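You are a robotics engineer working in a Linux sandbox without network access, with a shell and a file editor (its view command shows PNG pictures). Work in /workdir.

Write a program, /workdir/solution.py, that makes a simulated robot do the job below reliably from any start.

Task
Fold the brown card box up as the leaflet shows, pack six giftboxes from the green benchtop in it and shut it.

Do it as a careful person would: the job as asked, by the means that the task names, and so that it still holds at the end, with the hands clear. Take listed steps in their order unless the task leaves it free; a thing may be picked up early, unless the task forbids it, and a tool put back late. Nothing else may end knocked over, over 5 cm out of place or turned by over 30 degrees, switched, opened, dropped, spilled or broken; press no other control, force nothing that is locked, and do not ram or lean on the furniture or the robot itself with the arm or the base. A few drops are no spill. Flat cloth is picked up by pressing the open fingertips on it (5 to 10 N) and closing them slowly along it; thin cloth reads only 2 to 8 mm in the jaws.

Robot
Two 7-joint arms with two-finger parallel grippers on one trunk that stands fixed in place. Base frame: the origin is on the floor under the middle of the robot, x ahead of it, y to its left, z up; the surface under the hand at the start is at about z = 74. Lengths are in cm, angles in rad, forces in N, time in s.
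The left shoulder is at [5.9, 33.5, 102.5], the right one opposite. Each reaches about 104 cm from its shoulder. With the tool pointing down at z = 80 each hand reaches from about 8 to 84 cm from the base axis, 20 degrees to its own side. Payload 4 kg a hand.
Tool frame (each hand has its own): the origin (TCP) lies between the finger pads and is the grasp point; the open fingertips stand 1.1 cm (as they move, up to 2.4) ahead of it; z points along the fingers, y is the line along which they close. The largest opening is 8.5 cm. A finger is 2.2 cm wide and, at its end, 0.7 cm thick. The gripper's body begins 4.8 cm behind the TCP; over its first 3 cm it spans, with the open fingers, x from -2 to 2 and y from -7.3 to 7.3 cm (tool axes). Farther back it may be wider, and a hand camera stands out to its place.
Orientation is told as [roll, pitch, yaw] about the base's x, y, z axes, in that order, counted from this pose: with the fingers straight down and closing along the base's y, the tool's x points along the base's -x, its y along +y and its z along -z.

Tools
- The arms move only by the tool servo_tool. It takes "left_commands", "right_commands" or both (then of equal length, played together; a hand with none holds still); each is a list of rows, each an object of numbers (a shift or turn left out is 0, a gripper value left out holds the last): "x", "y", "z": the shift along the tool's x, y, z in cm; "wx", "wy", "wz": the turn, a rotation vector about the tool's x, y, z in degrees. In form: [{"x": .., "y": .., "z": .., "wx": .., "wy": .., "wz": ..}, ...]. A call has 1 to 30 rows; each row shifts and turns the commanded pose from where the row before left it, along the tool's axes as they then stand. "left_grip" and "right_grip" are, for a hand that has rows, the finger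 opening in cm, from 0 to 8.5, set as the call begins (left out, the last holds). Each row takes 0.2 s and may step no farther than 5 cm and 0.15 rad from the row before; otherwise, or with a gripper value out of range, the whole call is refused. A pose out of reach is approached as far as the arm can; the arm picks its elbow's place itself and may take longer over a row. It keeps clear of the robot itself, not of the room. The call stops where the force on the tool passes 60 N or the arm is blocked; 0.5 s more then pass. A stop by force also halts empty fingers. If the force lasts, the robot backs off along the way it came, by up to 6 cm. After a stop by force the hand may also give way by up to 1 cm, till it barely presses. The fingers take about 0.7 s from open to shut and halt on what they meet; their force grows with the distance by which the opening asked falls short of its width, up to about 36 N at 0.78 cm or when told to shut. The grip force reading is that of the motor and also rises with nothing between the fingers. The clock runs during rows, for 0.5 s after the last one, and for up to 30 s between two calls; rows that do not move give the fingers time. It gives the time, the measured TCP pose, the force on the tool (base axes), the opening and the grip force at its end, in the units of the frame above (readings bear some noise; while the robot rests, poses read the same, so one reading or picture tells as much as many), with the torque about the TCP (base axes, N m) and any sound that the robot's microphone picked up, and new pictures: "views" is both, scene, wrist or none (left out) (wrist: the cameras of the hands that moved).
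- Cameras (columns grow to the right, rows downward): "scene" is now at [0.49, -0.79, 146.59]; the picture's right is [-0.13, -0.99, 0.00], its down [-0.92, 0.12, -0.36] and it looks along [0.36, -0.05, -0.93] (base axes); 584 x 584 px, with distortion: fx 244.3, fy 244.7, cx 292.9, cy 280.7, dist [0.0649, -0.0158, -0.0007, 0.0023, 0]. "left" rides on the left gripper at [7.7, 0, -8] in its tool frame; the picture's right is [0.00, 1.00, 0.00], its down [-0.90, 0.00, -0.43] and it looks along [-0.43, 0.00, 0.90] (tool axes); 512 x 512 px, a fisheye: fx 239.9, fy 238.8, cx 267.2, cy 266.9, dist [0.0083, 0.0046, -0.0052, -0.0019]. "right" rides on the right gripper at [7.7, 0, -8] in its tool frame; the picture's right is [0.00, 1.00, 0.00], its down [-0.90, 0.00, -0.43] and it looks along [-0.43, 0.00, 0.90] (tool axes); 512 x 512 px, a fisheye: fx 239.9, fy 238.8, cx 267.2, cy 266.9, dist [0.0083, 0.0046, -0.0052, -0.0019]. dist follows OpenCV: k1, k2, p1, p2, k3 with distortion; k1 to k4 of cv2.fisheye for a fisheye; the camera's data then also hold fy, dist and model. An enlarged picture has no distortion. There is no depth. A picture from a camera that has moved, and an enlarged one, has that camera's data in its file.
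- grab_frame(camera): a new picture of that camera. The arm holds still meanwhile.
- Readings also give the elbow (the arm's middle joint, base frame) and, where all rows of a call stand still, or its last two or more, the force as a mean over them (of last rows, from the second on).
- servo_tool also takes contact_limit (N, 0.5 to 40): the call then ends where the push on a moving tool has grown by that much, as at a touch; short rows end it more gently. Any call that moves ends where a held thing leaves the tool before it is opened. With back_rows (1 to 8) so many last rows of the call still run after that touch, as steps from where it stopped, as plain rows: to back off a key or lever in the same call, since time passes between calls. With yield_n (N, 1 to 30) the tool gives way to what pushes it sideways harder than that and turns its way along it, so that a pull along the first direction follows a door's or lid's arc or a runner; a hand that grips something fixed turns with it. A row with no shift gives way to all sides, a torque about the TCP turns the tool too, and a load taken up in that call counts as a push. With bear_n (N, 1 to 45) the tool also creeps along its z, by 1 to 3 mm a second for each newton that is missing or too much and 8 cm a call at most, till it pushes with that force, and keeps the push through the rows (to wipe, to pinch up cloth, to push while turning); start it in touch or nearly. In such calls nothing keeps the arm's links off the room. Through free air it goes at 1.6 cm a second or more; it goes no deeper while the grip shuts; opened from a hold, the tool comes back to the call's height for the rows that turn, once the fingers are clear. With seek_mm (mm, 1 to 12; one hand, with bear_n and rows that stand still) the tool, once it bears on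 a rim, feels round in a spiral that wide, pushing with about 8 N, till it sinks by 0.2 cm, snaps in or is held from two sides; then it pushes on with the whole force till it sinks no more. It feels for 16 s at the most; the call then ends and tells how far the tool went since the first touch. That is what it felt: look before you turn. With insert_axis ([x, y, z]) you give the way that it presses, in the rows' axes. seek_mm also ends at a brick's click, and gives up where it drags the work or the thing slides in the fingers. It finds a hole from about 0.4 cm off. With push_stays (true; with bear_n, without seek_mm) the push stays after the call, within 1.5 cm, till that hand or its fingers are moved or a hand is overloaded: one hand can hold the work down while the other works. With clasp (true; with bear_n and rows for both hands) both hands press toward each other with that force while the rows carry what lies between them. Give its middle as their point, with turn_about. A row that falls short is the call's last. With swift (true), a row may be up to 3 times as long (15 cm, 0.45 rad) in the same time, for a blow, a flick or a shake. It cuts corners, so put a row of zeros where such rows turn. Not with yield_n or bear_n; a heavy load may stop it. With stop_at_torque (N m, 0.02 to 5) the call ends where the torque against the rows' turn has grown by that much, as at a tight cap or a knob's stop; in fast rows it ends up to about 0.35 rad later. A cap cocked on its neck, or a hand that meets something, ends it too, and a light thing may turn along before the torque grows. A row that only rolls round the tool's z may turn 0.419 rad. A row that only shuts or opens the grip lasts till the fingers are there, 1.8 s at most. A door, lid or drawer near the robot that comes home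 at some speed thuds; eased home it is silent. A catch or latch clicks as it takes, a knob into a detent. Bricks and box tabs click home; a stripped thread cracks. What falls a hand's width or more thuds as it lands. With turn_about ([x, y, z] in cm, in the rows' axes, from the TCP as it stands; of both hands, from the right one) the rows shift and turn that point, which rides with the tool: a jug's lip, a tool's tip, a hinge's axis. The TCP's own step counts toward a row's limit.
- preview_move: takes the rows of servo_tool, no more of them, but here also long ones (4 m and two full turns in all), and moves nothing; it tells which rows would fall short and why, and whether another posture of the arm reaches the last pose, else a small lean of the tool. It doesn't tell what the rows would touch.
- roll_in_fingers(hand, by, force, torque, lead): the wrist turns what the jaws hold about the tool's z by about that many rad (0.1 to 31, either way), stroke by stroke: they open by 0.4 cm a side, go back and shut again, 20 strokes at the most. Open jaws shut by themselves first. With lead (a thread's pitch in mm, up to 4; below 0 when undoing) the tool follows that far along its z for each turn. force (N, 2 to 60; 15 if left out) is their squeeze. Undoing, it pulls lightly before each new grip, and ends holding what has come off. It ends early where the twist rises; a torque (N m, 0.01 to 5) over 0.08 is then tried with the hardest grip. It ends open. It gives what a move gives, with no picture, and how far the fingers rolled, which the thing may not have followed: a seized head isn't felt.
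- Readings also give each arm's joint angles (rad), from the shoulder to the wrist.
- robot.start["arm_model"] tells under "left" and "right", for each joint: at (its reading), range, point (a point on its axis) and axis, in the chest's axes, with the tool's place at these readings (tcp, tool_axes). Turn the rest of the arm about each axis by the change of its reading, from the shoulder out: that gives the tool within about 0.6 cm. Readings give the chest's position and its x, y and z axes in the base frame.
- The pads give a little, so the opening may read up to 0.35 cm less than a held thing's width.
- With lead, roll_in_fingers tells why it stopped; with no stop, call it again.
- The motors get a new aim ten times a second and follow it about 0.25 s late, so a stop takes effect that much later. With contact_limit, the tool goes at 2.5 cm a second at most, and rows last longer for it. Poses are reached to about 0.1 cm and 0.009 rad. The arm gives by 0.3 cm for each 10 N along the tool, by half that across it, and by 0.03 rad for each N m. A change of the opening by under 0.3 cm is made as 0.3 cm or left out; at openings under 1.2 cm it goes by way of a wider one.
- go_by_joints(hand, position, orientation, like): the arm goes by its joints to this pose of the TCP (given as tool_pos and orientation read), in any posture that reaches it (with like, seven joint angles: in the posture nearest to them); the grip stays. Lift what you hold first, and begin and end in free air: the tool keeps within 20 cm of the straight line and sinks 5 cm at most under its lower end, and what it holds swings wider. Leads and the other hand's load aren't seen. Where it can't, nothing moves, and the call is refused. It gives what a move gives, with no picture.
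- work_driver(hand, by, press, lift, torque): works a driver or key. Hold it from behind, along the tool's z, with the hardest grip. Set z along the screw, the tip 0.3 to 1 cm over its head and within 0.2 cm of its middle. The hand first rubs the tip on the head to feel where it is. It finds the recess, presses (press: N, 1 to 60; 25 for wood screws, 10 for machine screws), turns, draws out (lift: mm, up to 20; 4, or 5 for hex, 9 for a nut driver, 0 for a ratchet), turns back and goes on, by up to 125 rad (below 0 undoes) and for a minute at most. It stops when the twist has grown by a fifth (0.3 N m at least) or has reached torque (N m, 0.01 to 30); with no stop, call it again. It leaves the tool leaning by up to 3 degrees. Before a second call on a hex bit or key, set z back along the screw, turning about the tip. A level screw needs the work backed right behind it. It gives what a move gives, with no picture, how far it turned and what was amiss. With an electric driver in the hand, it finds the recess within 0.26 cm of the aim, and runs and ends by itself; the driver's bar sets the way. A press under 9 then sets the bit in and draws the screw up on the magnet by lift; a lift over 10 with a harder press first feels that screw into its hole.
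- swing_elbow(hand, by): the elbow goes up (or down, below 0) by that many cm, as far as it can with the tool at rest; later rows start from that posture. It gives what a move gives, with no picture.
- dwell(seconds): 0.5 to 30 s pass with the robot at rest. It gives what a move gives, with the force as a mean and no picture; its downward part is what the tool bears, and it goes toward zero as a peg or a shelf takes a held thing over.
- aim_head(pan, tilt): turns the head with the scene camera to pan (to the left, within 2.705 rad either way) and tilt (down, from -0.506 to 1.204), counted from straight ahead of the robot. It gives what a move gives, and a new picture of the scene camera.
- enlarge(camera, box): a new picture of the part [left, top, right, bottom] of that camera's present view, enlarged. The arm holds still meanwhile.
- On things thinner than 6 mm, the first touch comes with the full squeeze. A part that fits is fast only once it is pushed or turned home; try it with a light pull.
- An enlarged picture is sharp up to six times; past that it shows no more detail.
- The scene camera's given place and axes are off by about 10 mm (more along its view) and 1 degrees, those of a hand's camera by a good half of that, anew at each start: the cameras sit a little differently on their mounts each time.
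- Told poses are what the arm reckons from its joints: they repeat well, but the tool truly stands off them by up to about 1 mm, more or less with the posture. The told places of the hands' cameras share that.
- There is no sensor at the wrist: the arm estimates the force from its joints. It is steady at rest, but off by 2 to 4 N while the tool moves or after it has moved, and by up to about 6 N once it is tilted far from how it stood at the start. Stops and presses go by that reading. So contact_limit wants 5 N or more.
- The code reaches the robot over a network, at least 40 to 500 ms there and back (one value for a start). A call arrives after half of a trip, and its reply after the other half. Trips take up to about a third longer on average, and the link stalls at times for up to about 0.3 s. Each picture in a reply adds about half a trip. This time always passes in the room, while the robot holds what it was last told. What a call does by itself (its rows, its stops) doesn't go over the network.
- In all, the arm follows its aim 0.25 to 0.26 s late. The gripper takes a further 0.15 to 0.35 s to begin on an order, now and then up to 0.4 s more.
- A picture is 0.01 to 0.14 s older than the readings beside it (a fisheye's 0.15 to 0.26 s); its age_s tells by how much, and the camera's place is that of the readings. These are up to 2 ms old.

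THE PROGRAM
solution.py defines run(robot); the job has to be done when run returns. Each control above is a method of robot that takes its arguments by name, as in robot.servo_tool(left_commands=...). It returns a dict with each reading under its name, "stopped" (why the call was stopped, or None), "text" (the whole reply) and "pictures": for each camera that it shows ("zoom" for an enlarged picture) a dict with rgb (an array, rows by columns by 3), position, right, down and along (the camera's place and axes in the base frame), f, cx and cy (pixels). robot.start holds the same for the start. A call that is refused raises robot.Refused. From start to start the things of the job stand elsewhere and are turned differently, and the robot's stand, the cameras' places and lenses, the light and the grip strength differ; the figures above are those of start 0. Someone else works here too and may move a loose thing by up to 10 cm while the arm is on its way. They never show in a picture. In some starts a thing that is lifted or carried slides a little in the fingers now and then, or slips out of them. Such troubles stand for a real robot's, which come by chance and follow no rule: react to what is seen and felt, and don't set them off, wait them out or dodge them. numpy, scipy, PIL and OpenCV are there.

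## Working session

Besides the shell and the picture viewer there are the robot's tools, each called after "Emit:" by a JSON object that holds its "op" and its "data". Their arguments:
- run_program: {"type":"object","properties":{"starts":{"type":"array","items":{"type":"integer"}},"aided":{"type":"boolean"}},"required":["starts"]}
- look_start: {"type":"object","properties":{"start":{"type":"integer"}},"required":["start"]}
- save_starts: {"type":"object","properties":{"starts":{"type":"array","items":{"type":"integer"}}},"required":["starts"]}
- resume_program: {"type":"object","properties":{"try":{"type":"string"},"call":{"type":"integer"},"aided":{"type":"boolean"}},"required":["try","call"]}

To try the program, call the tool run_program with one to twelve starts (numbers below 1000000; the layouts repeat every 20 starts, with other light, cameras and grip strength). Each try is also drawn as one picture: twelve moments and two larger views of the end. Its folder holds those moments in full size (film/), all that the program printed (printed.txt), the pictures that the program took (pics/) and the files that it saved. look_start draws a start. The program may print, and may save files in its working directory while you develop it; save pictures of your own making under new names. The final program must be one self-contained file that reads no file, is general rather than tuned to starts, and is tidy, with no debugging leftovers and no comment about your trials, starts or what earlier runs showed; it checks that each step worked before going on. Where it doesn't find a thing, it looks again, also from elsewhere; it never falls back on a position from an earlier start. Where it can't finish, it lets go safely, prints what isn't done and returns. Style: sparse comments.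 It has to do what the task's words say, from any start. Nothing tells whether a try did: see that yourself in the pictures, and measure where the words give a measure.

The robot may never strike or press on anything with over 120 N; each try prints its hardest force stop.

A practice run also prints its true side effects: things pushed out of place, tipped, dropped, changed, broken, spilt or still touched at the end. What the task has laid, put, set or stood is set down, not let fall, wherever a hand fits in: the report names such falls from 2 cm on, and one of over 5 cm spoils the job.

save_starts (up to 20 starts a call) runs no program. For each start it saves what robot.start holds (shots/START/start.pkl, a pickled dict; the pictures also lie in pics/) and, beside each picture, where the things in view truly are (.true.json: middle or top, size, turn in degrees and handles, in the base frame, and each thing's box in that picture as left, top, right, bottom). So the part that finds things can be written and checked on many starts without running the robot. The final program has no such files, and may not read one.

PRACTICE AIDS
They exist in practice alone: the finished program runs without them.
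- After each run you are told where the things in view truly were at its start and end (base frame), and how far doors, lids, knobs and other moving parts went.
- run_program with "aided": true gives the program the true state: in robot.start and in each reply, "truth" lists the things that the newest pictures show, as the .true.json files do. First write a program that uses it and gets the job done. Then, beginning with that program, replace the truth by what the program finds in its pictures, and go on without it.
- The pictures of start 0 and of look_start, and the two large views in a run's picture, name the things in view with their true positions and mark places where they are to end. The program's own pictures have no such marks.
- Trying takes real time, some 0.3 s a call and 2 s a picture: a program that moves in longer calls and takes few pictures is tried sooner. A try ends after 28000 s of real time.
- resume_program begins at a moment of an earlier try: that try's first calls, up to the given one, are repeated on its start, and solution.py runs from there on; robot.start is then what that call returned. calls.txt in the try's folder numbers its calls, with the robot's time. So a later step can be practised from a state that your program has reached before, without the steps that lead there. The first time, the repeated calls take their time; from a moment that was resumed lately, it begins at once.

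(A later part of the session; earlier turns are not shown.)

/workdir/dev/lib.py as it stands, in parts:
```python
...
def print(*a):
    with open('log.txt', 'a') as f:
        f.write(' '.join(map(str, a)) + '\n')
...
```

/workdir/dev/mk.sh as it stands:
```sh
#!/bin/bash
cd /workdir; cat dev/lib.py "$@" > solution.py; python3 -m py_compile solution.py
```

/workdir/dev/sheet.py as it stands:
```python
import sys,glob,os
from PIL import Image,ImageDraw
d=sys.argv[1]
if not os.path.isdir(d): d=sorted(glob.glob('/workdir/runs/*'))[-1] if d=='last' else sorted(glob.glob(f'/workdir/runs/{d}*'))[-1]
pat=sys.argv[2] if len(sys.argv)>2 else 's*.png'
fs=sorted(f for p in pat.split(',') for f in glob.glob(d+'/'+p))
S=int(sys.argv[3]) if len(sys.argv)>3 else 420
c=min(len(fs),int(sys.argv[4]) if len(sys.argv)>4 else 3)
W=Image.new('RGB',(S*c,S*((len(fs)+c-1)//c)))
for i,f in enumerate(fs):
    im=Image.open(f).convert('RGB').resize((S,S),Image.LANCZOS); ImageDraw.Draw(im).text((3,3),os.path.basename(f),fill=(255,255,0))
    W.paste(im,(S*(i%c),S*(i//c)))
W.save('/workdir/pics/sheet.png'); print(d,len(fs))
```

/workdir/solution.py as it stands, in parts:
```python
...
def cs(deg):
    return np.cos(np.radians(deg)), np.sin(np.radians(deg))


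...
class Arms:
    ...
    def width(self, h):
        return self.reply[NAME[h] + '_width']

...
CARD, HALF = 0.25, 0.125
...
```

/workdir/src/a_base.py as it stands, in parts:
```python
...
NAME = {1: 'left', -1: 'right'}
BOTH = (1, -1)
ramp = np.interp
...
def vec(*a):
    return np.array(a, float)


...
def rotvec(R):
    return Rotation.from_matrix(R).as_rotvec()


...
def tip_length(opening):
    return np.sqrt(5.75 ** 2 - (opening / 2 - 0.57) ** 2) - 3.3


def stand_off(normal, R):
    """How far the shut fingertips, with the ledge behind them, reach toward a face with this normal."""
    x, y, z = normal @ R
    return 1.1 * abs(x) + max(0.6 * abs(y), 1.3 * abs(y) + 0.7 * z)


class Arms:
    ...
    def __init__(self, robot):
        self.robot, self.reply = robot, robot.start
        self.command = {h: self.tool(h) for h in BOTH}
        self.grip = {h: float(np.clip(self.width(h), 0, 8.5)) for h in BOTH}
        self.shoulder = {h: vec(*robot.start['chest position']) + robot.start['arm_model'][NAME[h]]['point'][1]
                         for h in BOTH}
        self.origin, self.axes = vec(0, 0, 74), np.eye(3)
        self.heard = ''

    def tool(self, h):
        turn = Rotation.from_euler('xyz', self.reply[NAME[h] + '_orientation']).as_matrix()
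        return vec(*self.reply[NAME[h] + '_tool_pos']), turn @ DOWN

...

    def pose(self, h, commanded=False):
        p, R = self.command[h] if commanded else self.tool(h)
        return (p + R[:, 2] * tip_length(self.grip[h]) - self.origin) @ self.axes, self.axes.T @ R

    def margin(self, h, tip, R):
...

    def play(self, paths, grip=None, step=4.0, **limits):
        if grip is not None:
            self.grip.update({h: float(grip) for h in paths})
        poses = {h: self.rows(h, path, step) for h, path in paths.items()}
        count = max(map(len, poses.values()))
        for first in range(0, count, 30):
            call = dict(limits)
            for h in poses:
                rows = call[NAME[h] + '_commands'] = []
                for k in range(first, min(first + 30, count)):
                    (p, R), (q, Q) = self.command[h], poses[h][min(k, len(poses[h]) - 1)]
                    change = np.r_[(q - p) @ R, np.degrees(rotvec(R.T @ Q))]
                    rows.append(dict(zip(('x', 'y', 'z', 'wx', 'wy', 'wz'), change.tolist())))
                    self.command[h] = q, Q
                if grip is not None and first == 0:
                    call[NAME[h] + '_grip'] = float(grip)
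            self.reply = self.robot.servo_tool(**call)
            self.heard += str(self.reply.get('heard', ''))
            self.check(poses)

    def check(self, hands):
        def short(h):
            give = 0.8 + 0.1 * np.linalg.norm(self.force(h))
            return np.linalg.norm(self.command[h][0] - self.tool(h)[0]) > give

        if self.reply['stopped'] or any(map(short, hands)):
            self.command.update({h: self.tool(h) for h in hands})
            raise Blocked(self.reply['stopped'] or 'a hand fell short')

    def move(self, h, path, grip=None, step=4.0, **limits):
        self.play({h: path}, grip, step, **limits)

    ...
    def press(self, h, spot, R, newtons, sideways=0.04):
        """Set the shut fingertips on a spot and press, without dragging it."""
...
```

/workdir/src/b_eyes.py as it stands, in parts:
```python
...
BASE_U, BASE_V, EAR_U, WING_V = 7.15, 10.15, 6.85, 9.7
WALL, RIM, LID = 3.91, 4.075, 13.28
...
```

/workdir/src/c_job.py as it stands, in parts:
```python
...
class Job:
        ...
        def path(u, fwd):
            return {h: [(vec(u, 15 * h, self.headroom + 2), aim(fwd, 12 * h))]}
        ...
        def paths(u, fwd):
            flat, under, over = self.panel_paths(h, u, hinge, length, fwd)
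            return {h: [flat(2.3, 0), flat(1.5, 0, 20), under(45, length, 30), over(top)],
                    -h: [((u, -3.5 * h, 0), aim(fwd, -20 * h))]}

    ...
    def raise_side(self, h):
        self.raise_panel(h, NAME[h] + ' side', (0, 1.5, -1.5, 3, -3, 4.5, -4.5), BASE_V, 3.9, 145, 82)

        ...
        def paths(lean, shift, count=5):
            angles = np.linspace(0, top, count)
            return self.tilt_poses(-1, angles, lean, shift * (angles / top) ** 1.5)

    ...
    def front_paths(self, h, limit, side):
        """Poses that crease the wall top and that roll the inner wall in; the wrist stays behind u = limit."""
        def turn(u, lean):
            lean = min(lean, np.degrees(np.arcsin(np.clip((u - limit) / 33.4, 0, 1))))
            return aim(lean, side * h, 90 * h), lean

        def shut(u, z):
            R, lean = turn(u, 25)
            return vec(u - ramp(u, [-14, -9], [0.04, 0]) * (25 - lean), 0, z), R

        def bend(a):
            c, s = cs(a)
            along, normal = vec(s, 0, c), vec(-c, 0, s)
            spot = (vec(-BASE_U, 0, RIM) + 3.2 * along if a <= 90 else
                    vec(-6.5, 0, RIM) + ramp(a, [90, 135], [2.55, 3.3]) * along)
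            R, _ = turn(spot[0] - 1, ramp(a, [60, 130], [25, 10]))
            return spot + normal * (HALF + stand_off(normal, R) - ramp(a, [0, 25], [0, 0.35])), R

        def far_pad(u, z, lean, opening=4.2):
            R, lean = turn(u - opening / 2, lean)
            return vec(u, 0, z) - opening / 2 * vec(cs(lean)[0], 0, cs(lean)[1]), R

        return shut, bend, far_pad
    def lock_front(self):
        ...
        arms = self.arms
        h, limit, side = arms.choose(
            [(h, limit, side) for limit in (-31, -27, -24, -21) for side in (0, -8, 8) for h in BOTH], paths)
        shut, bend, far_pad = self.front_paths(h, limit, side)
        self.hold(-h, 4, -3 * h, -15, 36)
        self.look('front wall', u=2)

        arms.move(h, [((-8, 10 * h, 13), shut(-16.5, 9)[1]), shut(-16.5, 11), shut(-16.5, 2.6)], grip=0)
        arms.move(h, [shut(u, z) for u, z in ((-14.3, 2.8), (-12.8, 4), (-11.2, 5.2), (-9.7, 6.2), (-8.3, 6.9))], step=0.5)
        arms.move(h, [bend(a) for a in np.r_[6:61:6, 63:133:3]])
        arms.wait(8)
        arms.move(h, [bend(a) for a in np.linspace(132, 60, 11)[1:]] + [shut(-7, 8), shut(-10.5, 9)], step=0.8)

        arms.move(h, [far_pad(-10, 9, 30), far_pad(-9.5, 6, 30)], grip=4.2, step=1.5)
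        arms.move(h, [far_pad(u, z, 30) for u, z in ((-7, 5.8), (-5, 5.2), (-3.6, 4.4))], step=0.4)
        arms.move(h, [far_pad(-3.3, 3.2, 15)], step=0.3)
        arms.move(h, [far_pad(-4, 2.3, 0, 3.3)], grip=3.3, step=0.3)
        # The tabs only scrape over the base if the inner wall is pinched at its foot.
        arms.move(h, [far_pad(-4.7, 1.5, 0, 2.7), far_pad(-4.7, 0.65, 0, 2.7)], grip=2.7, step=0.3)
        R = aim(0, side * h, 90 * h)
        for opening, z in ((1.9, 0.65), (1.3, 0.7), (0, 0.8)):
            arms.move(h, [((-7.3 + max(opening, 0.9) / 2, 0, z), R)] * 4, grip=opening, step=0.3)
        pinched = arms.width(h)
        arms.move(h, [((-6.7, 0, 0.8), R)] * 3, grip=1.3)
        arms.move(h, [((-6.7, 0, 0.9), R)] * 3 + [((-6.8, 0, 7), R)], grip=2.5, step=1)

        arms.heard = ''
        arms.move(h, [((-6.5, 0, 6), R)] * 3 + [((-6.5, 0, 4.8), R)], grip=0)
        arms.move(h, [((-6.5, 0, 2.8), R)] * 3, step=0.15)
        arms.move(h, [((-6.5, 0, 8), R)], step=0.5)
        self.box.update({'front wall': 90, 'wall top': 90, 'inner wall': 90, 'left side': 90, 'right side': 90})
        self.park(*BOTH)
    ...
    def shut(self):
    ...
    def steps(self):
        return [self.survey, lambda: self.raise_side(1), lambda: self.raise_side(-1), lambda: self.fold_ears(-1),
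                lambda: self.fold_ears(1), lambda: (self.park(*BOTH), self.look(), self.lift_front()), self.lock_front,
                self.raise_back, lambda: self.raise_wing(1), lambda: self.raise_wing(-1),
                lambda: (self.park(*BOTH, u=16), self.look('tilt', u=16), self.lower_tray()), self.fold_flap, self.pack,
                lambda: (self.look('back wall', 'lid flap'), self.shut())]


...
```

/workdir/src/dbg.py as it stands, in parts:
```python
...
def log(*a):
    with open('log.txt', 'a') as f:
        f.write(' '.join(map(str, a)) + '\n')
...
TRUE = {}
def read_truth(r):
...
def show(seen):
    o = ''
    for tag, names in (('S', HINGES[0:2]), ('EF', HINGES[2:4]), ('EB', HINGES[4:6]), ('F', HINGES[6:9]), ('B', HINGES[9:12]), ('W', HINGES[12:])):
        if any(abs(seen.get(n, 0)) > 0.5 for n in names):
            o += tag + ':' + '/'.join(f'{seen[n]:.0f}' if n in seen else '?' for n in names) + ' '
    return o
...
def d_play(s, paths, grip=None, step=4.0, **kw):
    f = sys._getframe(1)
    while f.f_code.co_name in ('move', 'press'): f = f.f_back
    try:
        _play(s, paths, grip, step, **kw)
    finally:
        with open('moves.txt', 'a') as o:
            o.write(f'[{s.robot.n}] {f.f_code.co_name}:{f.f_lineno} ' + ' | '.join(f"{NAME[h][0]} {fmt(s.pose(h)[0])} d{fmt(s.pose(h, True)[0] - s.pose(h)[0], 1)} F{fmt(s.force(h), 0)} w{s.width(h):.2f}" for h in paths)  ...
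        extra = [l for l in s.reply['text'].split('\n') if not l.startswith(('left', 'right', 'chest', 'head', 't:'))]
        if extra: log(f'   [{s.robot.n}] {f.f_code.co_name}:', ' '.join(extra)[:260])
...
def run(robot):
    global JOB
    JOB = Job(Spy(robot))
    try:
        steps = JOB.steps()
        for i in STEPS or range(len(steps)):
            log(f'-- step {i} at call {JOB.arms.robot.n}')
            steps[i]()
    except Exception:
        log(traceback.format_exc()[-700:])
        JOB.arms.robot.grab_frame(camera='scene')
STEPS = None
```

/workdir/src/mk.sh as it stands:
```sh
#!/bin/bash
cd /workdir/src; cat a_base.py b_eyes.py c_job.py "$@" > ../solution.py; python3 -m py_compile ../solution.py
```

```bash
cd /workdir; for r in 025 026 027; do echo == $r; cut -c1-170 runs/${r}_start0/log.txt | head -40; done | head -90
```

```text
== 025
[3] t0: l (-8.34 -0.02 6.86) F (-0.7 -0.5 0.5) w0.0
[4] t60: l (-4.38 -0.07 5.67) F (-3.7 1.1 3.3) w0.0
[5] p: S:?/87 EF:106/106 EB:?/87 F:92/50/12 
[6] t90: l (-3.89 -0.11 4.36) F (-0.7 0.7 6.7) w0.0
[7] p: S:?/87 EF:104/103 EB:?/87 F:91/79/10 
[8] t110: l (-3.81 -0.09 4.01) F (-5.6 2.8 16.3) w0.0
[9] p: S:?/88 EF:104/103 EB:?/87 F:91/82/15 
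[10] t132: l (-3.56 -0.14 2.68) F (-0.1 -0.3 9.2) w0.0
[11] p: S:?/92 EF:95/95 EB:?/87 F:91/99/23 
[14] rel: S:?/88 EF:?/89 EB:89/87 F:53/58/9 
[16] t90: l (-5.39 -0.05 3.45) F (0.1 -3.1 2.8) w4.2
[17] b: S:?/88 EF:90/89 EB:?/87 F:88/76/12 
[18] d1: l (-5.28 0.05 2.85) F (1.1 0.3 3.2) w4.2
[19] c: S:?/89 EF:90/89 EB:?/87 F:88/91/15 
[20] d2: l (-5.70 -0.10 2.54) F (-0.3 0.9 5.3) w3.4
[21] c: S:?/90 EF:90/90 EB:?/87 F:87/98/24 
[22] d3: l (-6.10 -0.11 2.13) F (1.1 0.8 9.5) w2.5
[23] c: S:?/90 EF:90/90 EB:?/87 F:88/98/42 
[24] d4: l (-6.39 -0.10 1.91) F (2.9 0.4 13.3) w1.8
[25] c: S:?/90 EF:89/89 EB:?/87 F:88/97/59 
[26] d5: l (-6.41 -0.10 1.94) F (4.4 3.2 19.6) w1.8
[27] c: S:?/90 EF:89/89 EB:?/87 F:88/95/63 
== 026
[1] low: l (-6.33 -0.04 0.27) F (2.5 2.1 10.7) w2.8
[2] c: S:?/90 EF:89/89 EB:?/87 F:88/97/59 
[3] w1.9: l (-6.19 -0.03 0.26) F (7.0 0.5 8.3) w2.4
15.9
[4] c: S:?/90 EF:89/89 EB:?/87 F:88/94/64 
[5] w1.3: l (-6.55 -0.07 0.30) F (7.4 0.5 7.0) w1.7
14.0
[6] c: S:?/88 EF:89/89 EB:?/87 F:88/76/93 
[7] w0: l (-6.95 -0.06 0.35) F (6.0 0.4 6.6) w0.9
32.4
[8] c: S:?/88 EF:90/90 EB:?/87 F:90/70/110 
[9] down: l (-6.94 -0.06 0.33) F (3.9 3.8 24.5) w0.9
[10] c: S:?/88 EF:90/90 EB:?/87 F:90/73/108 
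[11] open: l (-7.13 -0.06 0.29) F (1.2 -0.4 6.7) w1.3
[12] c: S:?/88 EF:90/90 EB:?/87 F:90/75/106 
[13] open: l (-6.99 -0.06 0.13) F (0.6 -1.7 4.4) w2.6
[14] c: S:?/88 EF:90/90 EB:?/87 F:89/77/102 
== 027
[1] up: l (-6.87 0.07 6.85) F (-0.0 1.0 -0.8) w2.5
[2] up: l (-6.54 0.12 5.82) F (-0.1 0.4 0.5) w0.0
[3] z4.4: l (-6.50 0.08 4.31) F (0.8 1.0 2.8) w0.0
['t: 298.4'] ["left joints allow a turn about the tool's z of"]
[4] c: S:?/88 EF:?/90 EB:89/87 F:89/79/100 
   SOUND ['heard: click, click']
[5] z4.0: l (-6.49 0.08 4.26) F (0.1 2.5 11.3) w0.0
['t: 300.2', 'heard: click, click'] ["left joints allow a turn about the tool's z of", 'heard']
[6] c: S:?/88 EF:?/90 EB:89/87 F:89/81/98 
[7] z3.7: l (-6.42 0.08 4.22) F (-0.5 3.9 17.5) w0.0
['t: 301.8'] ["left joints allow a turn about the tool's z of"]
[8] c: S:?/88 EF:?/90 EB:89/87 F:90/83/96 
[9] z3.4: l (-6.39 0.09 4.17) F (0.2 4.2 20.8) w0.0
['t: 303.4'] ["left joints allow a turn about the tool's z of"]
[10] c: S:?/89 EF:?/90 EB:89/87 F:90/87/92 
[11] z3.1: l (-6.35 0.09 4.15) F (-0.4 4.8 26.2) w0.0
['t: 305.0'] ["left joints allow a turn about the tool's z of"]
[12] c: S:?/89 EF:?/91 EB:89/87 F:91/90/89 
[13] z2.8: l (-6.34 0.08 4.13) F (-0.2 5.9 32.7) w0.0
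['t: 306.6'] ["left joints allow a turn about the tool's z of"]
[14] c: S:?/89 EF:?/91 EB:89/87 F:91/92/87 
[16] c: S:?/90 EF:?/90 EB:89/87 F:89/93/86 
[17] c: S:?/90 EF:?/90 EB:89/87 F:89/93/86 
19 BOX (-0.2 -0.3 0.1) dyaw -0 tilt 0 S:90/90 EB:89/87 F:89/93/86 
[20] all: BOX (-0.2 -0.3 0.1) dyaw -0 tilt 0 S:90/90 EB:89/87 F:89/93/86 
```

```bash
cd /workdir; cat > src/res.py <<'EOF'
# usage: res.py RUNDIR STEP [LAST] -> writes x_res.py (state at the start of STEP), prints the call to resume from
import sys, pickle, re
run, step = sys.argv[1], int(sys.argv[2])
last = int(sys.argv[3]) if len(sys.argv) > 3 else 13
st = pickle.load(open(f'/workdir/runs/{run}/state{step}.pkl', 'rb'))
open('/workdir/src/x_res.py', 'w').write(f'\nSTEPS = list(range({step}, {last + 1}))\nRESUME = {pickle.dumps(st)!r}\n')
print('resume at call', st['call'])
EOF
python3 - <<'EOF'
p='/workdir/src/dbg.py'; s=open(p).read()
s=s.replace("""        steps = JOB.steps()
""","""        steps = JOB.steps()
        if RESUME:
            st = pickle.loads(RESUME)
            JOB.eyes.box.update(st['box']); JOB.eyes.__dict__.update(st['eyes']); JOB.__dict__.update(st['job']); JOB.arms.__dict__.update(st['arms'])
            TRUE.update(st['true']); JOB.arms.robot.n = st['call']
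""")
s=s.replace("""            steps[i]()
""","""            pickle.dump(dict(box=JOB.box, eyes={k: v for k, v in JOB.eyes.__dict__.items() if k not in ('robot', 'box', 'arms')},
                             job={k: v for k, v in JOB.__dict__.items() if k not in ('arms', 'eyes', 'box')}, true=TRUE, call=JOB.arms.robot.n,
                             arms={k: getattr(JOB.arms, k) for k in ('command', 'grip', 'origin', 'axes')}), open(f'state{i}.pkl', 'wb'))
            steps[i]()
""")
s=s.replace("STEPS = None","STEPS = RESUME = None\ndef peek(tag=''):\n    seen = {}\n    for c in ('left', 'right'): seen.update(read_truth(JOB.arms.robot.grab_frame(camera=c)))\n    log('   peek', tag, show(seen))")
open(p,'w').write(s)

p='/workdir/src/a_base.py'; s=open(p).read()
old=s[s.index("    def play("):s.index("    def check(")]
new='''    def play(self, paths, grip=None, step=4.0, **limits):
        if grip is not None:
            self.grip.update({h: float(grip) for h in paths})
        poses = {h: self.rows(h, path, step) for h, path in paths.items()}
        count, first = max(map(len, poses.values())), 0
        poses = {h: p + p[-1:] * (count - len(p)) for h, p in poses.items()}
        while first < count:
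            call = dict(limits)
            for h in poses:
                rows = call[NAME[h] + '_commands'] = []
                for q, Q in poses[h][first:first + 30]:
                    p, R = self.command[h]
                    change = np.r_[(q - p) @ R, np.degrees(rotvec(R.T @ Q))]
                    rows.append(dict(zip(('x', 'y', 'z', 'wx', 'wy', 'wz'), change.tolist())))
                    self.command[h] = q, Q
                if grip is not None and first == 0:
                    call[NAME[h] + '_grip'] = float(grip)
            self.reply = self.robot.servo_tool(**call)
            self.heard += str(self.reply.get('heard', ''))
            if 'left the tool' in (self.reply['stopped'] or '') and not self.carrying:
                # Card that slides out from between the fingers is no reason to stop.
                self.command.update({h: self.tool(h) for h in poses})
                gaps = sum(np.linalg.norm([q - self.command[h][0] for q, _ in poses[h][first:first + 30]], axis=1)
                           for h in poses)
                rest = {h: [self.from_base(*pose, self.grip[h]) for pose in poses[h][first + int(gaps.argmin()):]]
                        for h in poses}
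                return self.play(rest, None, step, **limits)
            self.check(poses)
            first += 30

'''
s=s.replace(old,new)
s=s.replace("""    def pose(self, h, commanded=False):
        p, R = self.command[h] if commanded else self.tool(h)
        return (p + R[:, 2] * tip_length(self.grip[h]) - self.origin) @ self.axes, self.axes.T @ R
""","""    def from_base(self, p, R, opening=0):
        return (p + R[:, 2] * tip_length(opening) - self.origin) @ self.axes, self.axes.T @ R

    def pose(self, h, commanded=False):
        return self.from_base(*(self.command[h] if commanded else self.tool(h)), self.grip[h])
""")
s=s.replace("        self.heard = ''\n\n    def tool","        self.heard, self.carrying = '', False\n\n    def tool")
open(p,'w').write(s)

p='/workdir/src/c_job.py'; s=open(p).read()
s=s.replace("""            spot = (vec(-BASE_U, 0, RIM) + 3.2 * along if a <= 90 else
                    vec(-6.5, 0, RIM) + ramp(a, [90, 135], [2.55, 3.3]) * along)
""","""            spot = (vec(-BASE_U, 0, RIM) + ramp(a, [20, 60], [3.2, 3.9]) * along if a <= 90 else
                    vec(-6.5, 0, RIM) + 3.25 * along) - X * ramp(a, [55, 85], [0, 0.5])
""")
s=s.replace("""        arms.move(h, [bend(a) for a in np.r_[6:61:6, 63:133:3]])
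""","""        arms.move(h, [bend(a) for a in np.r_[6:61:6]]); peek('60')
        arms.move(h, [bend(a) for a in np.r_[63:91:3]]); peek('90')
        arms.move(h, [bend(a) for a in np.r_[93:112:3]]); peek('111')
        arms.move(h, [bend(a) for a in np.r_[114:133:3]]); peek('132')
""")
open(p,'w').write(s)
EOF
grep -n "d_play" -A3 src/dbg.py | head -8; src/mk.sh dbg.py
```

```text
69:def d_play(s, paths, grip=None, step=4.0, **kw):
70-    f = sys._getframe(1)
71-    while f.f_code.co_name in ('move', 'press'): f = f.f_back
72-    try:
--
79:Arms.choose, Arms.play = d_choose, d_play
80-def run(robot):
81-    global JOB
```

Emit:
{"op": "run_program", "data": {"starts": [0], "aided": true}}

```text
start 0: the program ran to its end; ended at 323 s after 128 calls; force stops 0; side effects: none; picture: runs/038_start0/film.png
truly, at the start (base frame, cm): brown card box middle [42.2, 2.9, 74.1], turned -91.0 degrees; giftbox middle [28.6, 23.1, 74.8], turned -115.0 degrees; brown card box inside top [42.4, 2.9, 74.3], turned -91.0 degrees; giftbox middle [42.4, 23.7, 74.8], turned -90.0 degrees; giftbox middle [52.7, -21.5, 74.8], turned -63.0 degrees; giftbox middle [29.4, -20.5, 74.8], turned -96.0 degrees; giftbox middle [51.0, 22.2, 74.8], turned -61.0 degrees; giftbox middle [38.8, -16.4, 74.8], turned -116.0 degrees; brown card box right back ear middle [51.0, -9.3, 74.1], turned to 0.0 degrees (shut 90.0, open 0.0); brown card box right lid wing middle [60.0, -8.6, 74.1], turned to 0.0 degrees (shut 90.0, open 0.0); brown card box right side middle [42.0, -9.2, 74.1], turned to 0.0 degrees (shut 90.0, open 0.0); brown card box left back ear middle [51.5, 14.8, 74.1], turned to 0.0 degrees (shut 90.0, open 0.0); brown card box left side middle [42.5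, 15.0, 74.1], turned to 0.0 degrees (shut 90.0, open 0.0); brown card box back wall middle [51.3, 2.8, 74.1], turned to -0.0 degrees (shut 90.0, open 0.0); brown card box lid middle [59.9, 2.6, 74.1], turned to 0.0 degrees (shut 90.0, open 0.0); brown card box right front ear middle [32.7, -9.0, 74.1], turned to 0.0 degrees (shut 90.0, open 0.0)
truly, at the end (base frame, cm): brown card box middle [42.1, 2.4, 74.2], turned -91.0 degrees; giftbox middle [28.6, 23.1, 74.8], turned -115.0 degrees; brown card box inside top [42.2, 2.4, 74.3], turned -91.0 degrees; giftbox middle [42.4, 23.7, 74.8], turned -90.0 degrees; giftbox middle [52.7, -21.5, 74.8], turned -63.0 degrees; giftbox middle [29.4, -20.5, 74.8], turned -96.0 degrees; giftbox middle [51.0, 22.2, 74.8], turned -61.0 degrees; giftbox middle [38.8, -16.4, 74.8], turned -116.0 degrees; brown card box left back ear middle [49.1, 10.4, 76.3], turned to 89.1 degrees (shut 90.0, open 0.0); brown card box right back ear middle [48.8, -5.9, 76.3], turned to 88.0 degrees (shut 90.0, open 0.0); brown card box left side middle [42.2, 12.8, 76.1], turned to 83.3 degrees (shut 90.0, open 0.0); brown card box left lid wing middle [60.2, 13.2, 74.2], turned to 0.0 degrees (shut 90.0, open 0.0); brown card box right side middle [41.9, -8.0, 76.1], turned to 83.6 degrees (shut 90.0, open 0.0); brown card box right lid wing middle [59.8, -9.1, 74.2], turned to 0.1 degrees (shut 90.0, open 0.0); brown card box back wall middle [51.2, 2.2, 74.2], turned to 0.0 degrees (shut 90.0, open 0.0); brown card box left front ear middle [35.3, 10.5, 76.4], turned to 88.8 degrees (shut 90.0, open 0.0)
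truly, parts that move: brown card box right back ear turns from 90 (shut) to 0 (open) degrees: 0 at the start, -13.9 to 152.1 on the way, 88 at the end; brown card box right lid wing turns from 90 (shut) to 0 (open) degrees: 0 at the start, 0 to 0.1 on the way, 0.1 at the end; brown card box right side turns from 90 (shut) to 0 (open) degrees: 0 at the start, 0 to 140.8 on the way, 83.6 at the end; brown card box left back ear turns from 90 (shut) to 0 (open) degrees: 0 at the start, -13.2 to 152.4 on the way, 89.1 at the end; brown card box left side turns from 90 (shut) to 0 (open) degrees: 0 at the start, 0 to 140.5 on the way, 83.3 at the end; brown card box back wall turns from 90 (shut) to 0 (open) degrees: -0 at the start, -0.5 to 2.9 on the way, 0 at the end; brown card box lid turns from 90 (shut) to 0 (open) degrees: 0 at the start, 0 to 0.1 on the way, -0 at the end; brown card box right front ear turns from 90 (shut) to 0 (open) degrees: 0 at the start, -13.9 to 153.6 on the way, 88.8 at the end
```

```bash
cd /workdir; tail -18 runs/038_start0/log.txt | cut -c1-200; grep lock_front runs/038_start0/moves.txt | cut -c1-150
```

```text
    steps[i]()
    ~~~~~~~~^^
  File "solution.py", line 453, in lock_front
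    self.park(*BOTH)
    ~~~~~~~~~^^^^^^^
  File "solution.py", line 234, in park
    self.arms.play({h: [self.arms.lifted(h, self.headroom), self.perch(h, u)] for h in hands})
    ~~~~~~~~~~~~~~^^^^^^^^^^^^^^^^^^^^^^^^^^^^^^^^^^^^^^^^^^^^^^^^^^^^^^^^^^^^^^^^^^^^^^^^^^^^
  File "solution.py", line 721, in d_play
    _play(s, paths, grip, step, **kw)
    ~~~~~^^^^^^^^^^^^^^^^^^^^^^^^^^^^
  File "solution.py", line 149, in play
    self.check(poses)
    ~~~~~~~~~~^^^^^^^
  File "solution.py", line 159, in check
    raise Blocked(self.reply['stopped'] or 'a hand fell short')
<run_path>.Blocked: a hand fell short

[96] lock_front:426 l (-16.91 0.05 2.55) d(0.1 -0.1 0.0) F(2 -0 1) w0.00 
[97] lock_front:427 l (-8.34 0.01 6.84) d(0.0 -0.0 0.1) F(-2 -1 -0) w0.00 
[98] lock_front:428 l (-3.93 0.05 5.97) d(0.2 -0.1 -0.1) F(-3 -0 4) w0.00 
[101] lock_front:429 l (-3.44 0.02 4.84) d(-0.3 -0.0 -0.8) F(2 2 17) w0.00 
[104] lock_front:430 l (-3.41 -0.01 4.64) d(-0.5 0.0 -1.6) F(1 5 32) w0.00 
[107] lock_front:431 l (-3.45 0.00 4.50) d(-0.9 -0.0 -2.3) F(3 7 46) w0.00 
[111] lock_front:433 l (-10.61 0.07 8.90) d(0.1 -0.1 0.1) F(2 -0 0) w0.00 
[112] lock_front:435 l (-11.42 0.10 4.94) d(0.1 -0.1 0.1) F(1 -1 2) w4.20 
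[113] lock_front:436 l (-5.32 0.04 3.67) d(-0.1 -0.0 -0.3) F(0 0 10) w4.48 
[114] lock_front:437 l (-5.21 0.02 3.10) d(-0.1 -0.0 -0.4) F(0 1 12) w4.52 
[115] lock_front:438 l (-5.81 0.02 2.60) d(0.2 -0.0 -0.3) F(-2 1 9) w3.72 
[116] lock_front:440 l (-6.15 -0.05 1.50) d(0.1 0.1 -0.9) F(-3 1 21) w3.52 
[117] lock_front:443 l (-6.19 -0.07 1.40) d(-0.2 0.1 -0.8) F(1 1 17) w3.52 
[118] lock_front:443 l (-6.42 -0.07 1.38) d(-0.2 0.1 -0.7) F(2 1 16) w3.52 
[119] lock_front:443 l (-6.63 -0.07 1.38) d(-0.2 0.1 -0.6) F(2 1 14) w3.52 
[120] lock_front:445 l (-6.60 -0.07 1.35) d(-0.1 0.1 -0.6) F(-0 1 13) w3.52 
[122] lock_front:446 l (-6.77 0.03 6.98) d(-0.0 -0.0 0.0) F(1 0 -1) w3.44 
[123] lock_front:449 l (-6.49 -0.01 4.88) d(-0.0 0.0 -0.1) F(0 0 3) w3.44 
[124] lock_front:450 l (-6.42 -0.02 2.89) d(-0.1 0.0 -0.1) F(0 1 3) w3.44 
[126] lock_front:451 l (-6.47 0.01 8.03) d(-0.0 -0.0 -0.0) F(2 0 -0) w3.44 
```

```bash
cd /workdir; grep -v "^  File\|^    " runs/038_start0/log.txt | tail -14 | cut -c1-200; grep peek runs/038_start0/log.txt; tail -2 runs/038_start0/moves.txt; ls runs/038_start0/pics | tail -22 | tr '\n' ' '; cat dev/last.sh
```

```text
-- step 5 at call 74
[78] look   S:78/78 EF:?/89 EB:89/89 
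   lift_front (30.0 12.0) room 4.4
[88] look   S:83/84 EF:88/88 EB:89/89 
-- step 6 at call 88
   lock_front (1.0 -27.0 0.0) room 4.8
[95] look   S:83/84 EF:?/88 EB:89/89 F:37/?/? 
   peek 60 S:?/74 EF:138/146 EB:?/89 F:101/33/12 
   peek 90 S:?/71 EF:139/140 EB:?/88 F:101/56/12 
   peek 111 S:?/74 EF:143/144 EB:?/88 F:101/58/13 
   peek 132 S:?/76 EF:146/147 EB:?/88 F:100/62/13 
in run
<run_path>.Blocked: a hand fell short

   peek 60 S:?/74 EF:138/146 EB:?/89 F:101/33/12 
   peek 90 S:?/71 EF:139/140 EB:?/88 F:101/56/12 
   peek 111 S:?/74 EF:143/144 EB:?/88 F:101/58/13 
   peek 132 S:?/76 EF:146/147 EB:?/88 F:100/62/13 
[126] lock_front:451 l (-6.47 0.01 8.03) d(-0.0 -0.0 -0.0) F(2 0 -0) w3.44 
[127] park:234 l (10.00 15.06 11.93) d(0.0 0.0 0.0) F(0 0 0) w3.44 | r (10.16 -14.92 13.60) d(0.0 0.0 0.0) F(-1 1 0) w0.00 
115_right.json 115_right.png 123_left.json 123_left.png 128_left.json 128_left.png 129_right.json 129_right.png 131_left.json 131_left.png 132_right.json 132_right.png 134_left.json 134_left.png 135_right.json 135_right.png 137_left.json 137_left.png 138_right.json 138_right.png 160_scene.json 160_scene.png #!/bin/bash
cd /workdir; d=$(ls -d runs/* | tail -1); echo $d; cat $d/log.txt; tail -5 $d/printed.txt; python3 dev/sheet.py last "${1:-s*.png}" ${2:-400} ${3:-3}
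```

```bash
cd /workdir; python3 - <<'EOF'
p='/workdir/src/dbg.py'; s=open(p).read()
s=s.replace("""if not l.startswith(('left', 'right', 'chest', 'head', 't:'))]""","""if not l.startswith(('left_', 'right_', 'chest', 'head', 't:')) and 'joints allow a turn' not in l]""")
s=s.replace("log(traceback.format_exc()[-700:])","log('CRASH', [f'{f.name}:{f.lineno}' for f in traceback.extract_tb(sys.exc_info()[2])][1:], repr(sys.exc_info()[1]))")
open(p,'w').write(s)
p='/workdir/src/c_job.py'; s=open(p).read()
old=s[s.index("        def bend(a):"):s.index("        def far_pad(")]
new='''        def bend(a):
            # The fingertips roll on the card without sliding, which keeps the front wall just short of upright.
            c, s = cs(a)
            along, normal = vec(s, 0, c), vec(-c, 0, s)
            R, lean = turn(-8.5 + 2.5 * s, ramp(a, [50, 110], [25, 10]))
            half, back = ramp(a + lean, [40, 50], [1.3, 0.6]), ramp(a + lean, [40, 50], [0.7, 0])
            edge = np.clip((90 - a - lean) / 5, -1, 1)
            corner = edge * half * vec(cs(lean)[0], 0, cs(lean)[1]) - back * R[:, 2]
            spot = vec(-7.75, 0, 4) + (2.5 + edge * np.hypot(half - 0.6, back) + edge * 0.6) * along
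            return spot + normal * (HALF - ramp(a, [0, 90], [0, 0.35])) - corner, R

'''
s=s.replace(old,new)
s=s.replace("""((-14.3, 2.8), (-12.8, 4), (-11.2, 5.2), (-9.7, 6.2), (-8.3, 6.9))], step=0.5)
""","""((-14.3, 2.8), (-12.8, 4), (-11.2, 5.2), (-9.9, 6.1))] + [bend(0)], step=0.5); peek('0')
""")
s=s.replace("""        arms.move(h, [bend(a) for a in np.r_[6:61:6]]); peek('60')
        arms.move(h, [bend(a) for a in np.r_[63:91:3]]); peek('90')
        arms.move(h, [bend(a) for a in np.r_[93:112:3]]); peek('111')
        arms.move(h, [bend(a) for a in np.r_[114:133:3]]); peek('132')
""","""        arms.move(h, [bend(a) for a in np.r_[5:31:5]]); peek('30')
        arms.move(h, [bend(a) for a in np.r_[35:61:5]]); peek('60')
        arms.move(h, [bend(a) for a in np.r_[65:91:5]]); peek('90')
        arms.move(h, [bend(a) for a in np.r_[95:116:5]]); peek('115')
""")
s=s.replace("np.linspace(132, 60, 11)[1:]] + [shut(-7, 8), shut(-10.5, 9)], step=0.8)","np.linspace(115, 50, 11)[1:]] + [shut(-7.5, 8), shut(-10.5, 9)], step=0.8); peek('rest')")
s=s.replace("""((-7, 5.8), (-5, 5.2), (-3.6, 4.4))], step=0.4)
        arms.move(h, [far_pad(-3.3, 3.2, 15)], step=0.3)
        arms.move(h, [far_pad(-4, 2.3, 0, 3.3)], grip=3.3, step=0.3)
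""","""((-7, 5.8), (-5.2, 5.2), (-3.95, 4.4))], step=0.4); peek('t1')
        arms.move(h, [far_pad(-3.65, 3.2, 15)], step=0.3); peek('t2')
        arms.move(h, [far_pad(-4.2, 2.3, 0, 3.3)], grip=3.3, step=0.3); peek('t3')
""")
s=s.replace("far_pad(-4.7, 0.65, 0, 2.7)], grip=2.7, step=0.3)\n","far_pad(-4.7, 0.65, 0, 2.7)], grip=2.7, step=0.3); peek('t4')\n")
s=s.replace("        pinched = arms.width(h)\n","        pinched = arms.width(h); peek('pinch')\n")
open(p,'w').write(s)
EOF
python3 src/res.py 038_start0 6 6; src/mk.sh dbg.py x_res.py; python3 - <<'EOF'
import sys; sys.path.insert(0,'/workdir')
import solution as S, numpy as np
j=S.Job.__new__(S.Job); shut,bend,fp=j.front_paths(1,-31,0)
for a in range(0,120,10): print(a, np.round(bend(a)[0],2))
EOF
```

```text
resume at call 88
0 [-8.76  0.    6.91]
10 [-8.01  0.    6.86]
20 [-7.28  0.    6.68]
30 [-6.75  0.    6.44]
40 [-6.28  0.    6.1 ]
50 [-5.87  0.    5.69]
60 [-5.57  0.    5.23]
70 [-5.35  0.    4.72]
80 [-5.27  0.    4.33]
90 [-5.27  0.    3.93]
100 [-5.33  0.    3.58]
110 [-5.45  0.    3.24]
```

Emit:
{"op": "resume_program", "data": {"try": "038_start0", "call": 88, "aided": true}}

```text
start 0: the program ran to its end; ended at 319 s after 53 calls; force stops 0; side effects: none; picture: runs/039_start0/film.png
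truly, at the start (base frame, cm): brown card box middle [42.2, 2.9, 74.1], turned -91.0 degrees; giftbox middle [28.6, 23.1, 74.8], turned -115.0 degrees; brown card box inside top [42.4, 2.9, 74.3], turned -91.0 degrees; giftbox middle [42.4, 23.7, 74.8], turned -90.0 degrees; giftbox middle [52.7, -21.5, 74.8], turned -63.0 degrees; giftbox middle [29.4, -20.5, 74.8], turned -96.0 degrees; giftbox middle [51.0, 22.2, 74.8], turned -61.0 degrees; giftbox middle [38.8, -16.4, 74.8], turned -116.0 degrees; brown card box right back ear middle [51.0, -9.3, 74.1], turned to 0.0 degrees (shut 90.0, open 0.0); brown card box right lid wing middle [60.0, -8.6, 74.1], turned to 0.0 degrees (shut 90.0, open 0.0); brown card box right side middle [42.0, -9.2, 74.1], turned to 0.0 degrees (shut 90.0, open 0.0); brown card box left back ear middle [51.5, 14.8, 74.1], turned to 0.0 degrees (shut 90.0, open 0.0); brown card box left side middle [42.5, 15.0, 74.1], turned to 0.0 degrees (shut 90.0, open 0.0); brown card box back wall middle [51.3, 2.8, 74.1], turned to -0.0 degrees (shut 90.0, open 0.0); brown card box lid middle [59.9, 2.6, 74.1], turned to 0.0 degrees (shut 90.0, open 0.0); brown card box right front ear middle [32.7, -9.0, 74.1], turned to 0.0 degrees (shut 90.0, open 0.0)
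truly, at the end (base frame, cm): brown card box middle [41.7, 2.5, 74.2], turned -91.0 degrees; giftbox middle [28.6, 23.1, 74.8], turned -115.0 degrees; brown card box inside top [41.9, 2.5, 74.3], turned -91.0 degrees; giftbox middle [42.4, 23.7, 74.8], turned -90.0 degrees; giftbox middle [52.7, -21.5, 74.8], turned -63.0 degrees; giftbox middle [29.4, -20.5, 74.8], turned -96.0 degrees; giftbox middle [51.0, 22.2, 74.8], turned -61.0 degrees; giftbox middle [38.8, -16.4, 74.8], turned -116.0 degrees; brown card box left back ear middle [48.7, 10.4, 76.1], turned to 89.1 degrees (shut 90.0, open 0.0); brown card box right back ear middle [48.5, -5.5, 76.1], turned to 88.6 degrees (shut 90.0, open 0.0); brown card box left lid wing middle [59.9, 13.4, 74.2], turned to 0.0 degrees (shut 90.0, open 0.0); brown card box left side middle [41.9, 12.7, 76.1], turned to 89.1 degrees (shut 90.0, open 0.0); brown card box right side middle [41.6, -7.7, 76.1], turned to 89.1 degrees (shut 90.0, open 0.0); brown card box right lid wing middle [59.6, -8.9, 74.2], turned to 0.1 degrees (shut 90.0, open 0.0); brown card box back wall middle [50.9, 2.4, 74.2], turned to -0.0 degrees (shut 90.0, open 0.0); brown card box lid middle [59.5, 2.3, 74.2], turned to -0.0 degrees (shut 90.0, open 0.0)
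truly, parts that move: brown card box right back ear turns from 90 (shut) to 0 (open) degrees: 0 at the start, -13.9 to 152.1 on the way, 88.6 at the end; brown card box right lid wing turns from 90 (shut) to 0 (open) degrees: 0 at the start, 0 to 0.1 on the way, 0.1 at the end; brown card box right side turns from 90 (shut) to 0 (open) degrees: 0 at the start, 0 to 140.8 on the way, 89.1 at the end; brown card box left back ear turns from 90 (shut) to 0 (open) degrees: 0 at the start, -13.2 to 152.4 on the way, 89.1 at the end; brown card box left side turns from 90 (shut) to 0 (open) degrees: 0 at the start, 0 to 140.5 on the way, 89.1 at the end; brown card box back wall turns from 90 (shut) to 0 (open) degrees: -0 at the start, -0.5 to 2.9 on the way, -0 at the end; brown card box lid turns from 90 (shut) to 0 (open) degrees: 0 at the start, 0 to 0.1 on the way, -0 at the end; brown card box right front ear turns from 90 (shut) to 0 (open) degrees: 0 at the start, -13.9 to 152.6 on the way, 89.5 at the end
```

```bash
cd /workdir; d=$(ls -d runs/* | tail -1); echo $d; cut -c1-200 $d/log.txt; grep -E "lock_front|park" $d/moves.txt | cut -c1-150
```

```text
runs/039_start0
-- step 6 at call 88
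   lock_front (1.0 -27.0 0.0) room 4.8
[95] look   S:83/84 EF:?/88 EB:89/89 F:37/?/? 
   peek 0 S:?/84 EF:88/88 EB:?/89 F:79/5/4 
   peek 30 S:?/84 EF:92/92 EB:?/89 F:91/9/7 
   peek 60 S:?/82 EF:117/121 EB:?/89 F:93/34/11 
   peek 90 S:?/82 EF:110/111 EB:?/89 F:93/68/9 
   peek 115 S:?/84 EF:110/111 EB:?/89 F:92/72/11 
   peek rest S:?/84 EF:?/89 EB:89/89 F:53/52/2 
   peek t1 S:?/86 EF:101/100 EB:?/89 F:91/76/8 
   peek t2 S:?/91 EF:100/100 EB:?/89 F:91/91/11 
   peek t3 S:?/92 EF:97/97 EB:?/89 F:91/96/20 
   peek t4 S:?/92 EF:92/92 EB:?/89 F:91/99/52 
   peek pinch S:?/88 EF:90/90 EB:?/89 F:90/71/109 
   [138] lock_front: heard: click, click
CRASH ['lock_front:456', 'park:234', 'd_play:724', 'play:149', 'check:159'] Blocked('a hand fell short')
[94] park:234 l (1.90 15.07 12.02) d(0.1 -0.1 -0.0) F(2 0 -0) w3.00 
[96] lock_front:429 l (-16.91 0.12 2.52) d(0.1 -0.1 0.1) F(1 -0 1) w0.00 
[97] lock_front:430 l (-8.90 0.08 6.87) d(0.1 -0.1 0.0) F(-1 -1 1) w0.00 
[100] lock_front:431 l (-6.89 0.06 6.46) d(0.1 -0.1 -0.0) F(-2 -2 3) w0.00 
[103] lock_front:432 l (-5.62 0.04 5.55) d(0.0 -0.0 -0.3) F(-2 0 9) w0.00 
[106] lock_front:433 l (-5.16 0.01 4.62) d(-0.1 -0.0 -0.7) F(-1 1 15) w0.00 
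[109] lock_front:434 l (-5.14 -0.00 4.45) d(-0.4 0.0 -1.4) F(-0 6 30) w0.00 
[113] lock_front:436 l (-10.59 0.04 8.97) d(0.1 -0.0 0.0) F(2 -1 0) w0.00 
[116] lock_front:438 l (-11.45 0.04 4.96) d(0.1 -0.0 0.1) F(2 -1 0) w4.20 
[117] lock_front:439 l (-5.90 0.07 3.45) d(0.1 -0.1 -0.1) F(-1 -1 5) w4.28 
[120] lock_front:440 l (-5.53 0.04 2.97) d(-0.2 -0.0 -0.3) F(1 1 9) w4.40 
[123] lock_front:441 l (-5.55 0.04 2.84) d(-0.3 -0.0 -0.5) F(3 3 13) w3.56 
[127] lock_front:443 l (-5.89 -0.13 0.91) d(-0.2 0.1 -0.3) F(3 0 5) w2.60 
[130] lock_front:446 l (-6.18 -0.09 0.83) d(-0.2 0.1 -0.2) F(1 -1 4) w2.32 
[131] lock_front:446 l (-6.45 -0.07 0.86) d(-0.2 0.1 -0.2) F(3 -1 3) w1.92 
[132] lock_front:446 l (-6.92 -0.04 0.89) d(0.1 0.0 -0.1) F(1 -2 2) w0.92 
[135] lock_front:448 l (-6.72 -0.01 0.80) d(0.0 0.0 -0.0) F(1 1 -1) w1.32 
[136] lock_front:449 l (-6.73 0.05 7.01) d(-0.1 -0.0 -0.0) F(2 1 -1) w2.52 
[137] lock_front:452 l (-6.51 -0.03 4.72) d(0.0 0.0 0.1) F(1 0 1) w0.00 
[138] lock_front:453 l (-6.22 0.01 4.05) d(-0.3 -0.0 -1.2) F(-1 6 29) w0.00 click, click
[139] lock_front:454 l (-6.43 -0.01 8.01) d(-0.1 0.0 -0.0) F(1 -0 -1) w0.00 
[140] park:234 l (10.11 14.90 11.99) d(0.0 0.0 0.0) F(1 -0 0) w0.00 | r (10.16 -14.88 13.53) d(0.0 0.0 0.0) F(1 -0 -0) w0.00 
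```

```bash
cd /workdir; python3 - <<'EOF'
p='/workdir/src/a_base.py'; s=open(p).read()
old=s[s.index("            if 'left the tool' in"):s.index("            self.check(poses)")]
new='''            if 'left the tool' in (self.reply['stopped'] or '') and not self.carrying:
                # Card sliding out from between the fingers is no reason to stop, nor to ease the other hand's press.
                gaps = sum(np.linalg.norm([q - self.tool(h)[0] for q, _ in poses[h][first:first + 30]], axis=1)
                           for h in poses)
                rest = {h: [self.from_base(*pose, self.grip[h]) for pose in poses[h][first + int(gaps.argmin()):]]
                        if h in poses else [self.pose(h, True)] for h in BOTH}
                self.command = {h: self.tool(h) for h in BOTH}
                return self.play(rest, None, step, **limits)
'''
s=s.replace(old,new)
s=s.replace("""            self.command.update({h: self.tool(h) for h in hands})
            raise""","""            self.command.update({h: self.tool(h) for h in (BOTH if self.reply['stopped'] else hands)})
            raise""")
open(p,'w').write(s)
p='/workdir/src/c_job.py'; s=open(p).read()
old=s[s.index("        def bend(a):"):s.index("        def far_pad(")]
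new='''        def bend(a):
            # Sliding toward the crease keeps the front wall from tipping in onto the ears.
            c, s = cs(a)
            along, normal = vec(s, 0, c), vec(-c, 0, s)
            spot = vec(-7.3, 0, RIM) + ramp(a, [20, 85], [3.6, 2.7]) * along
            R, _ = turn(spot[0] - 1, 25)
            return spot + normal * (HALF + stand_off(normal, R) - ramp(a, [0, 60], [-0.3, 0.35])), R

'''
s=s.replace(old,new)
s=s.replace("""        arms.move(h, [bend(a) for a in np.r_[65:91:5]]); peek('90')
        arms.move(h, [bend(a) for a in np.r_[95:116:5]]); peek('115')
""","""        arms.move(h, [bend(a) for a in np.r_[65:76:5]]); peek('75')
        arms.move(h, [bend(a) for a in np.r_[80:91:5]]); peek('90')
""")
s=s.replace("np.linspace(115, 50, 11)[1:]] + [shut(-7.5, 8), shut(-10.5, 9)]","np.linspace(90, 40, 9)[1:]] + [shut(-7.5, 8.5), shut(-10.5, 9.5)]")
s=s.replace("""        arms.move(h, [far_pad(-10, 9, 30), far_pad(-9.5, 6, 30)], grip=4.2, step=1.5)
        arms.move(h, [far_pad(u, z, 30) for u, z in ((-7, 5.8), (-5.2, 5.2), (-3.95, 4.4))], step=0.4); peek('t1')
        arms.move(h, [far_pad(-3.65, 3.2, 15)], step=0.3); peek('t2')
""","""        arms.move(h, [far_pad(-10.3, 9.5, 30), far_pad(-10, 6.6, 30)], grip=4.2, step=1.5)
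        arms.move(h, [far_pad(u, z, 30) for u, z in ((-7.5, 6.6), (-5.2, 5.8))], step=0.4); peek('t0')
        arms.move(h, [far_pad(u, z, 30) for u, z in ((-4.2, 5.05), (-3.85, 4.3))], step=0.4); peek('t1')
        arms.move(h, [far_pad(-3.75, 3.2, 25)], step=0.3); peek('t2')
""")
s=s.replace("BASE_V, 3.9, 145, 82)","BASE_V, 3.9, 154, 82)")
open(p,'w').write(s)
EOF
python3 src/res.py 038_start0 6 13; src/mk.sh dbg.py x_res.py
```

```text
resume at call 88
```

Emit:
{"op": "resume_program", "data": {"try": "038_start0", "call": 88, "aided": true}}

```text
start 0: the program ran to its end; ended at 678 s after 251 calls; force stops 0; side effects: none; picture: runs/040_start0/film.png
truly, at the start (base frame, cm): brown card box middle [42.2, 2.9, 74.1], turned -91.0 degrees; giftbox middle [28.6, 23.1, 74.8], turned -115.0 degrees; brown card box inside top [42.4, 2.9, 74.3], turned -91.0 degrees; giftbox middle [42.4, 23.7, 74.8], turned -90.0 degrees; giftbox middle [52.7, -21.5, 74.8], turned -63.0 degrees; giftbox middle [29.4, -20.5, 74.8], turned -96.0 degrees; giftbox middle [51.0, 22.2, 74.8], turned -61.0 degrees; giftbox middle [38.8, -16.4, 74.8], turned -116.0 degrees; brown card box right back ear middle [51.0, -9.3, 74.1], turned to 0.0 degrees (shut 90.0, open 0.0); brown card box right lid wing middle [60.0, -8.6, 74.1], turned to 0.0 degrees (shut 90.0, open 0.0); brown card box right side middle [42.0, -9.2, 74.1], turned to 0.0 degrees (shut 90.0, open 0.0); brown card box left back ear middle [51.5, 14.8, 74.1], turned to 0.0 degrees (shut 90.0, open 0.0); brown card box left side middle [42.5, 15.0, 74.1], turned to 0.0 degrees (shut 90.0, open 0.0); brown card box back wall middle [51.3, 2.8, 74.1], turned to -0.0 degrees (shut 90.0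, open 0.0); brown card box lid middle [59.9, 2.6, 74.1], turned to 0.0 degrees (shut 90.0, open 0.0); brown card box right front ear middle [32.7, -9.0, 74.1], turned to 0.0 degrees (shut 90.0, open 0.0)
truly, at the end (base frame, cm): brown card box inside top [40.6, 2.5, 74.3], turned -91.0 degrees; brown card box left lid wing middle [41.1, 12.1, 76.5], turned to 93.2 degrees (shut 90.0, open 0.0); brown card box left side middle [40.7, 12.6, 76.1], turned to 89.5 degrees (shut 90.0, open 0.0); brown card box right lid wing middle [40.8, -7.2, 76.5], turned to 91.8 degrees (shut 90.0, open 0.0); brown card box right side middle [40.3, -7.7, 76.1], turned to 89.8 degrees (shut 90.0, open 0.0); brown card box lid middle [41.2, 2.5, 77.9], turned to 94.2 degrees (shut 90.0, open 0.0); brown card box back wall middle [47.7, 2.3, 76.1], turned to 86.8 degrees (shut 90.0, open 0.0); brown card box wall top middle [33.6, 2.6, 78.1], turned to 89.6 degrees (shut 90.0, open 0.0); brown card box lid flap middle [34.4, 2.6, 76.3], turned to 85.1 degrees (shut 90.0, open 0.0); brown card box inner wall middle [34.0, 2.6, 76.1], turned to 89.3 degrees (shut 90.0, open 0.0); brown card box front wall middle [33.3, 2.6, 76.1], turned to 89.2 degrees (shut 90.0, open 0.0); green earring card middle [41.8, -43.4, 77.5], turned -90.0 degrees; yellow earring card middle [47.6, -43.4, 77.5], turned -90.0 degrees; yellow earring card middle [53.4, -43.4, 77.5], turned -90.0 degrees; red earring card middle [41.8, -50.0, 77.5], turned -90.0 degrees; green earring card middle [47.6, -50.0, 77.5], turned -90.0 degrees
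truly, parts that move: brown card box right back ear turns from 90 (shut) to 0 (open) degrees: 0 at the start, 0 to 89.9 on the way, 89.3 at the end; brown card box right lid wing turns from 90 (shut) to 0 (open) degrees: 0 at the start, 0 to 155.8 on the way, 91.8 at the end; brown card box right side turns from 90 (shut) to 0 (open) degrees: 0 at the start, 0 to 90.7 on the way, 89.8 at the end; brown card box left back ear turns from 90 (shut) to 0 (open) degrees: 0 at the start, 0 to 89.3 on the way, 89.2 at the end; brown card box left side turns from 90 (shut) to 0 (open) degrees: 0 at the start, 0 to 90 on the way, 89.5 at the end; brown card box back wall turns from 90 (shut) to 0 (open) degrees: -0 at the start, -0.1 to 90.5 on the way, 86.8 at the end; brown card box lid turns from 90 (shut) to 0 (open) degrees: 0 at the start, -0.3 to 94.2 on the way, 94.2 at the end; brown card box right front ear turns from 90 (shut) to 0 (open) degrees: 0 at the start, 0 to 106.2 on the way, 89.5 at the end
```

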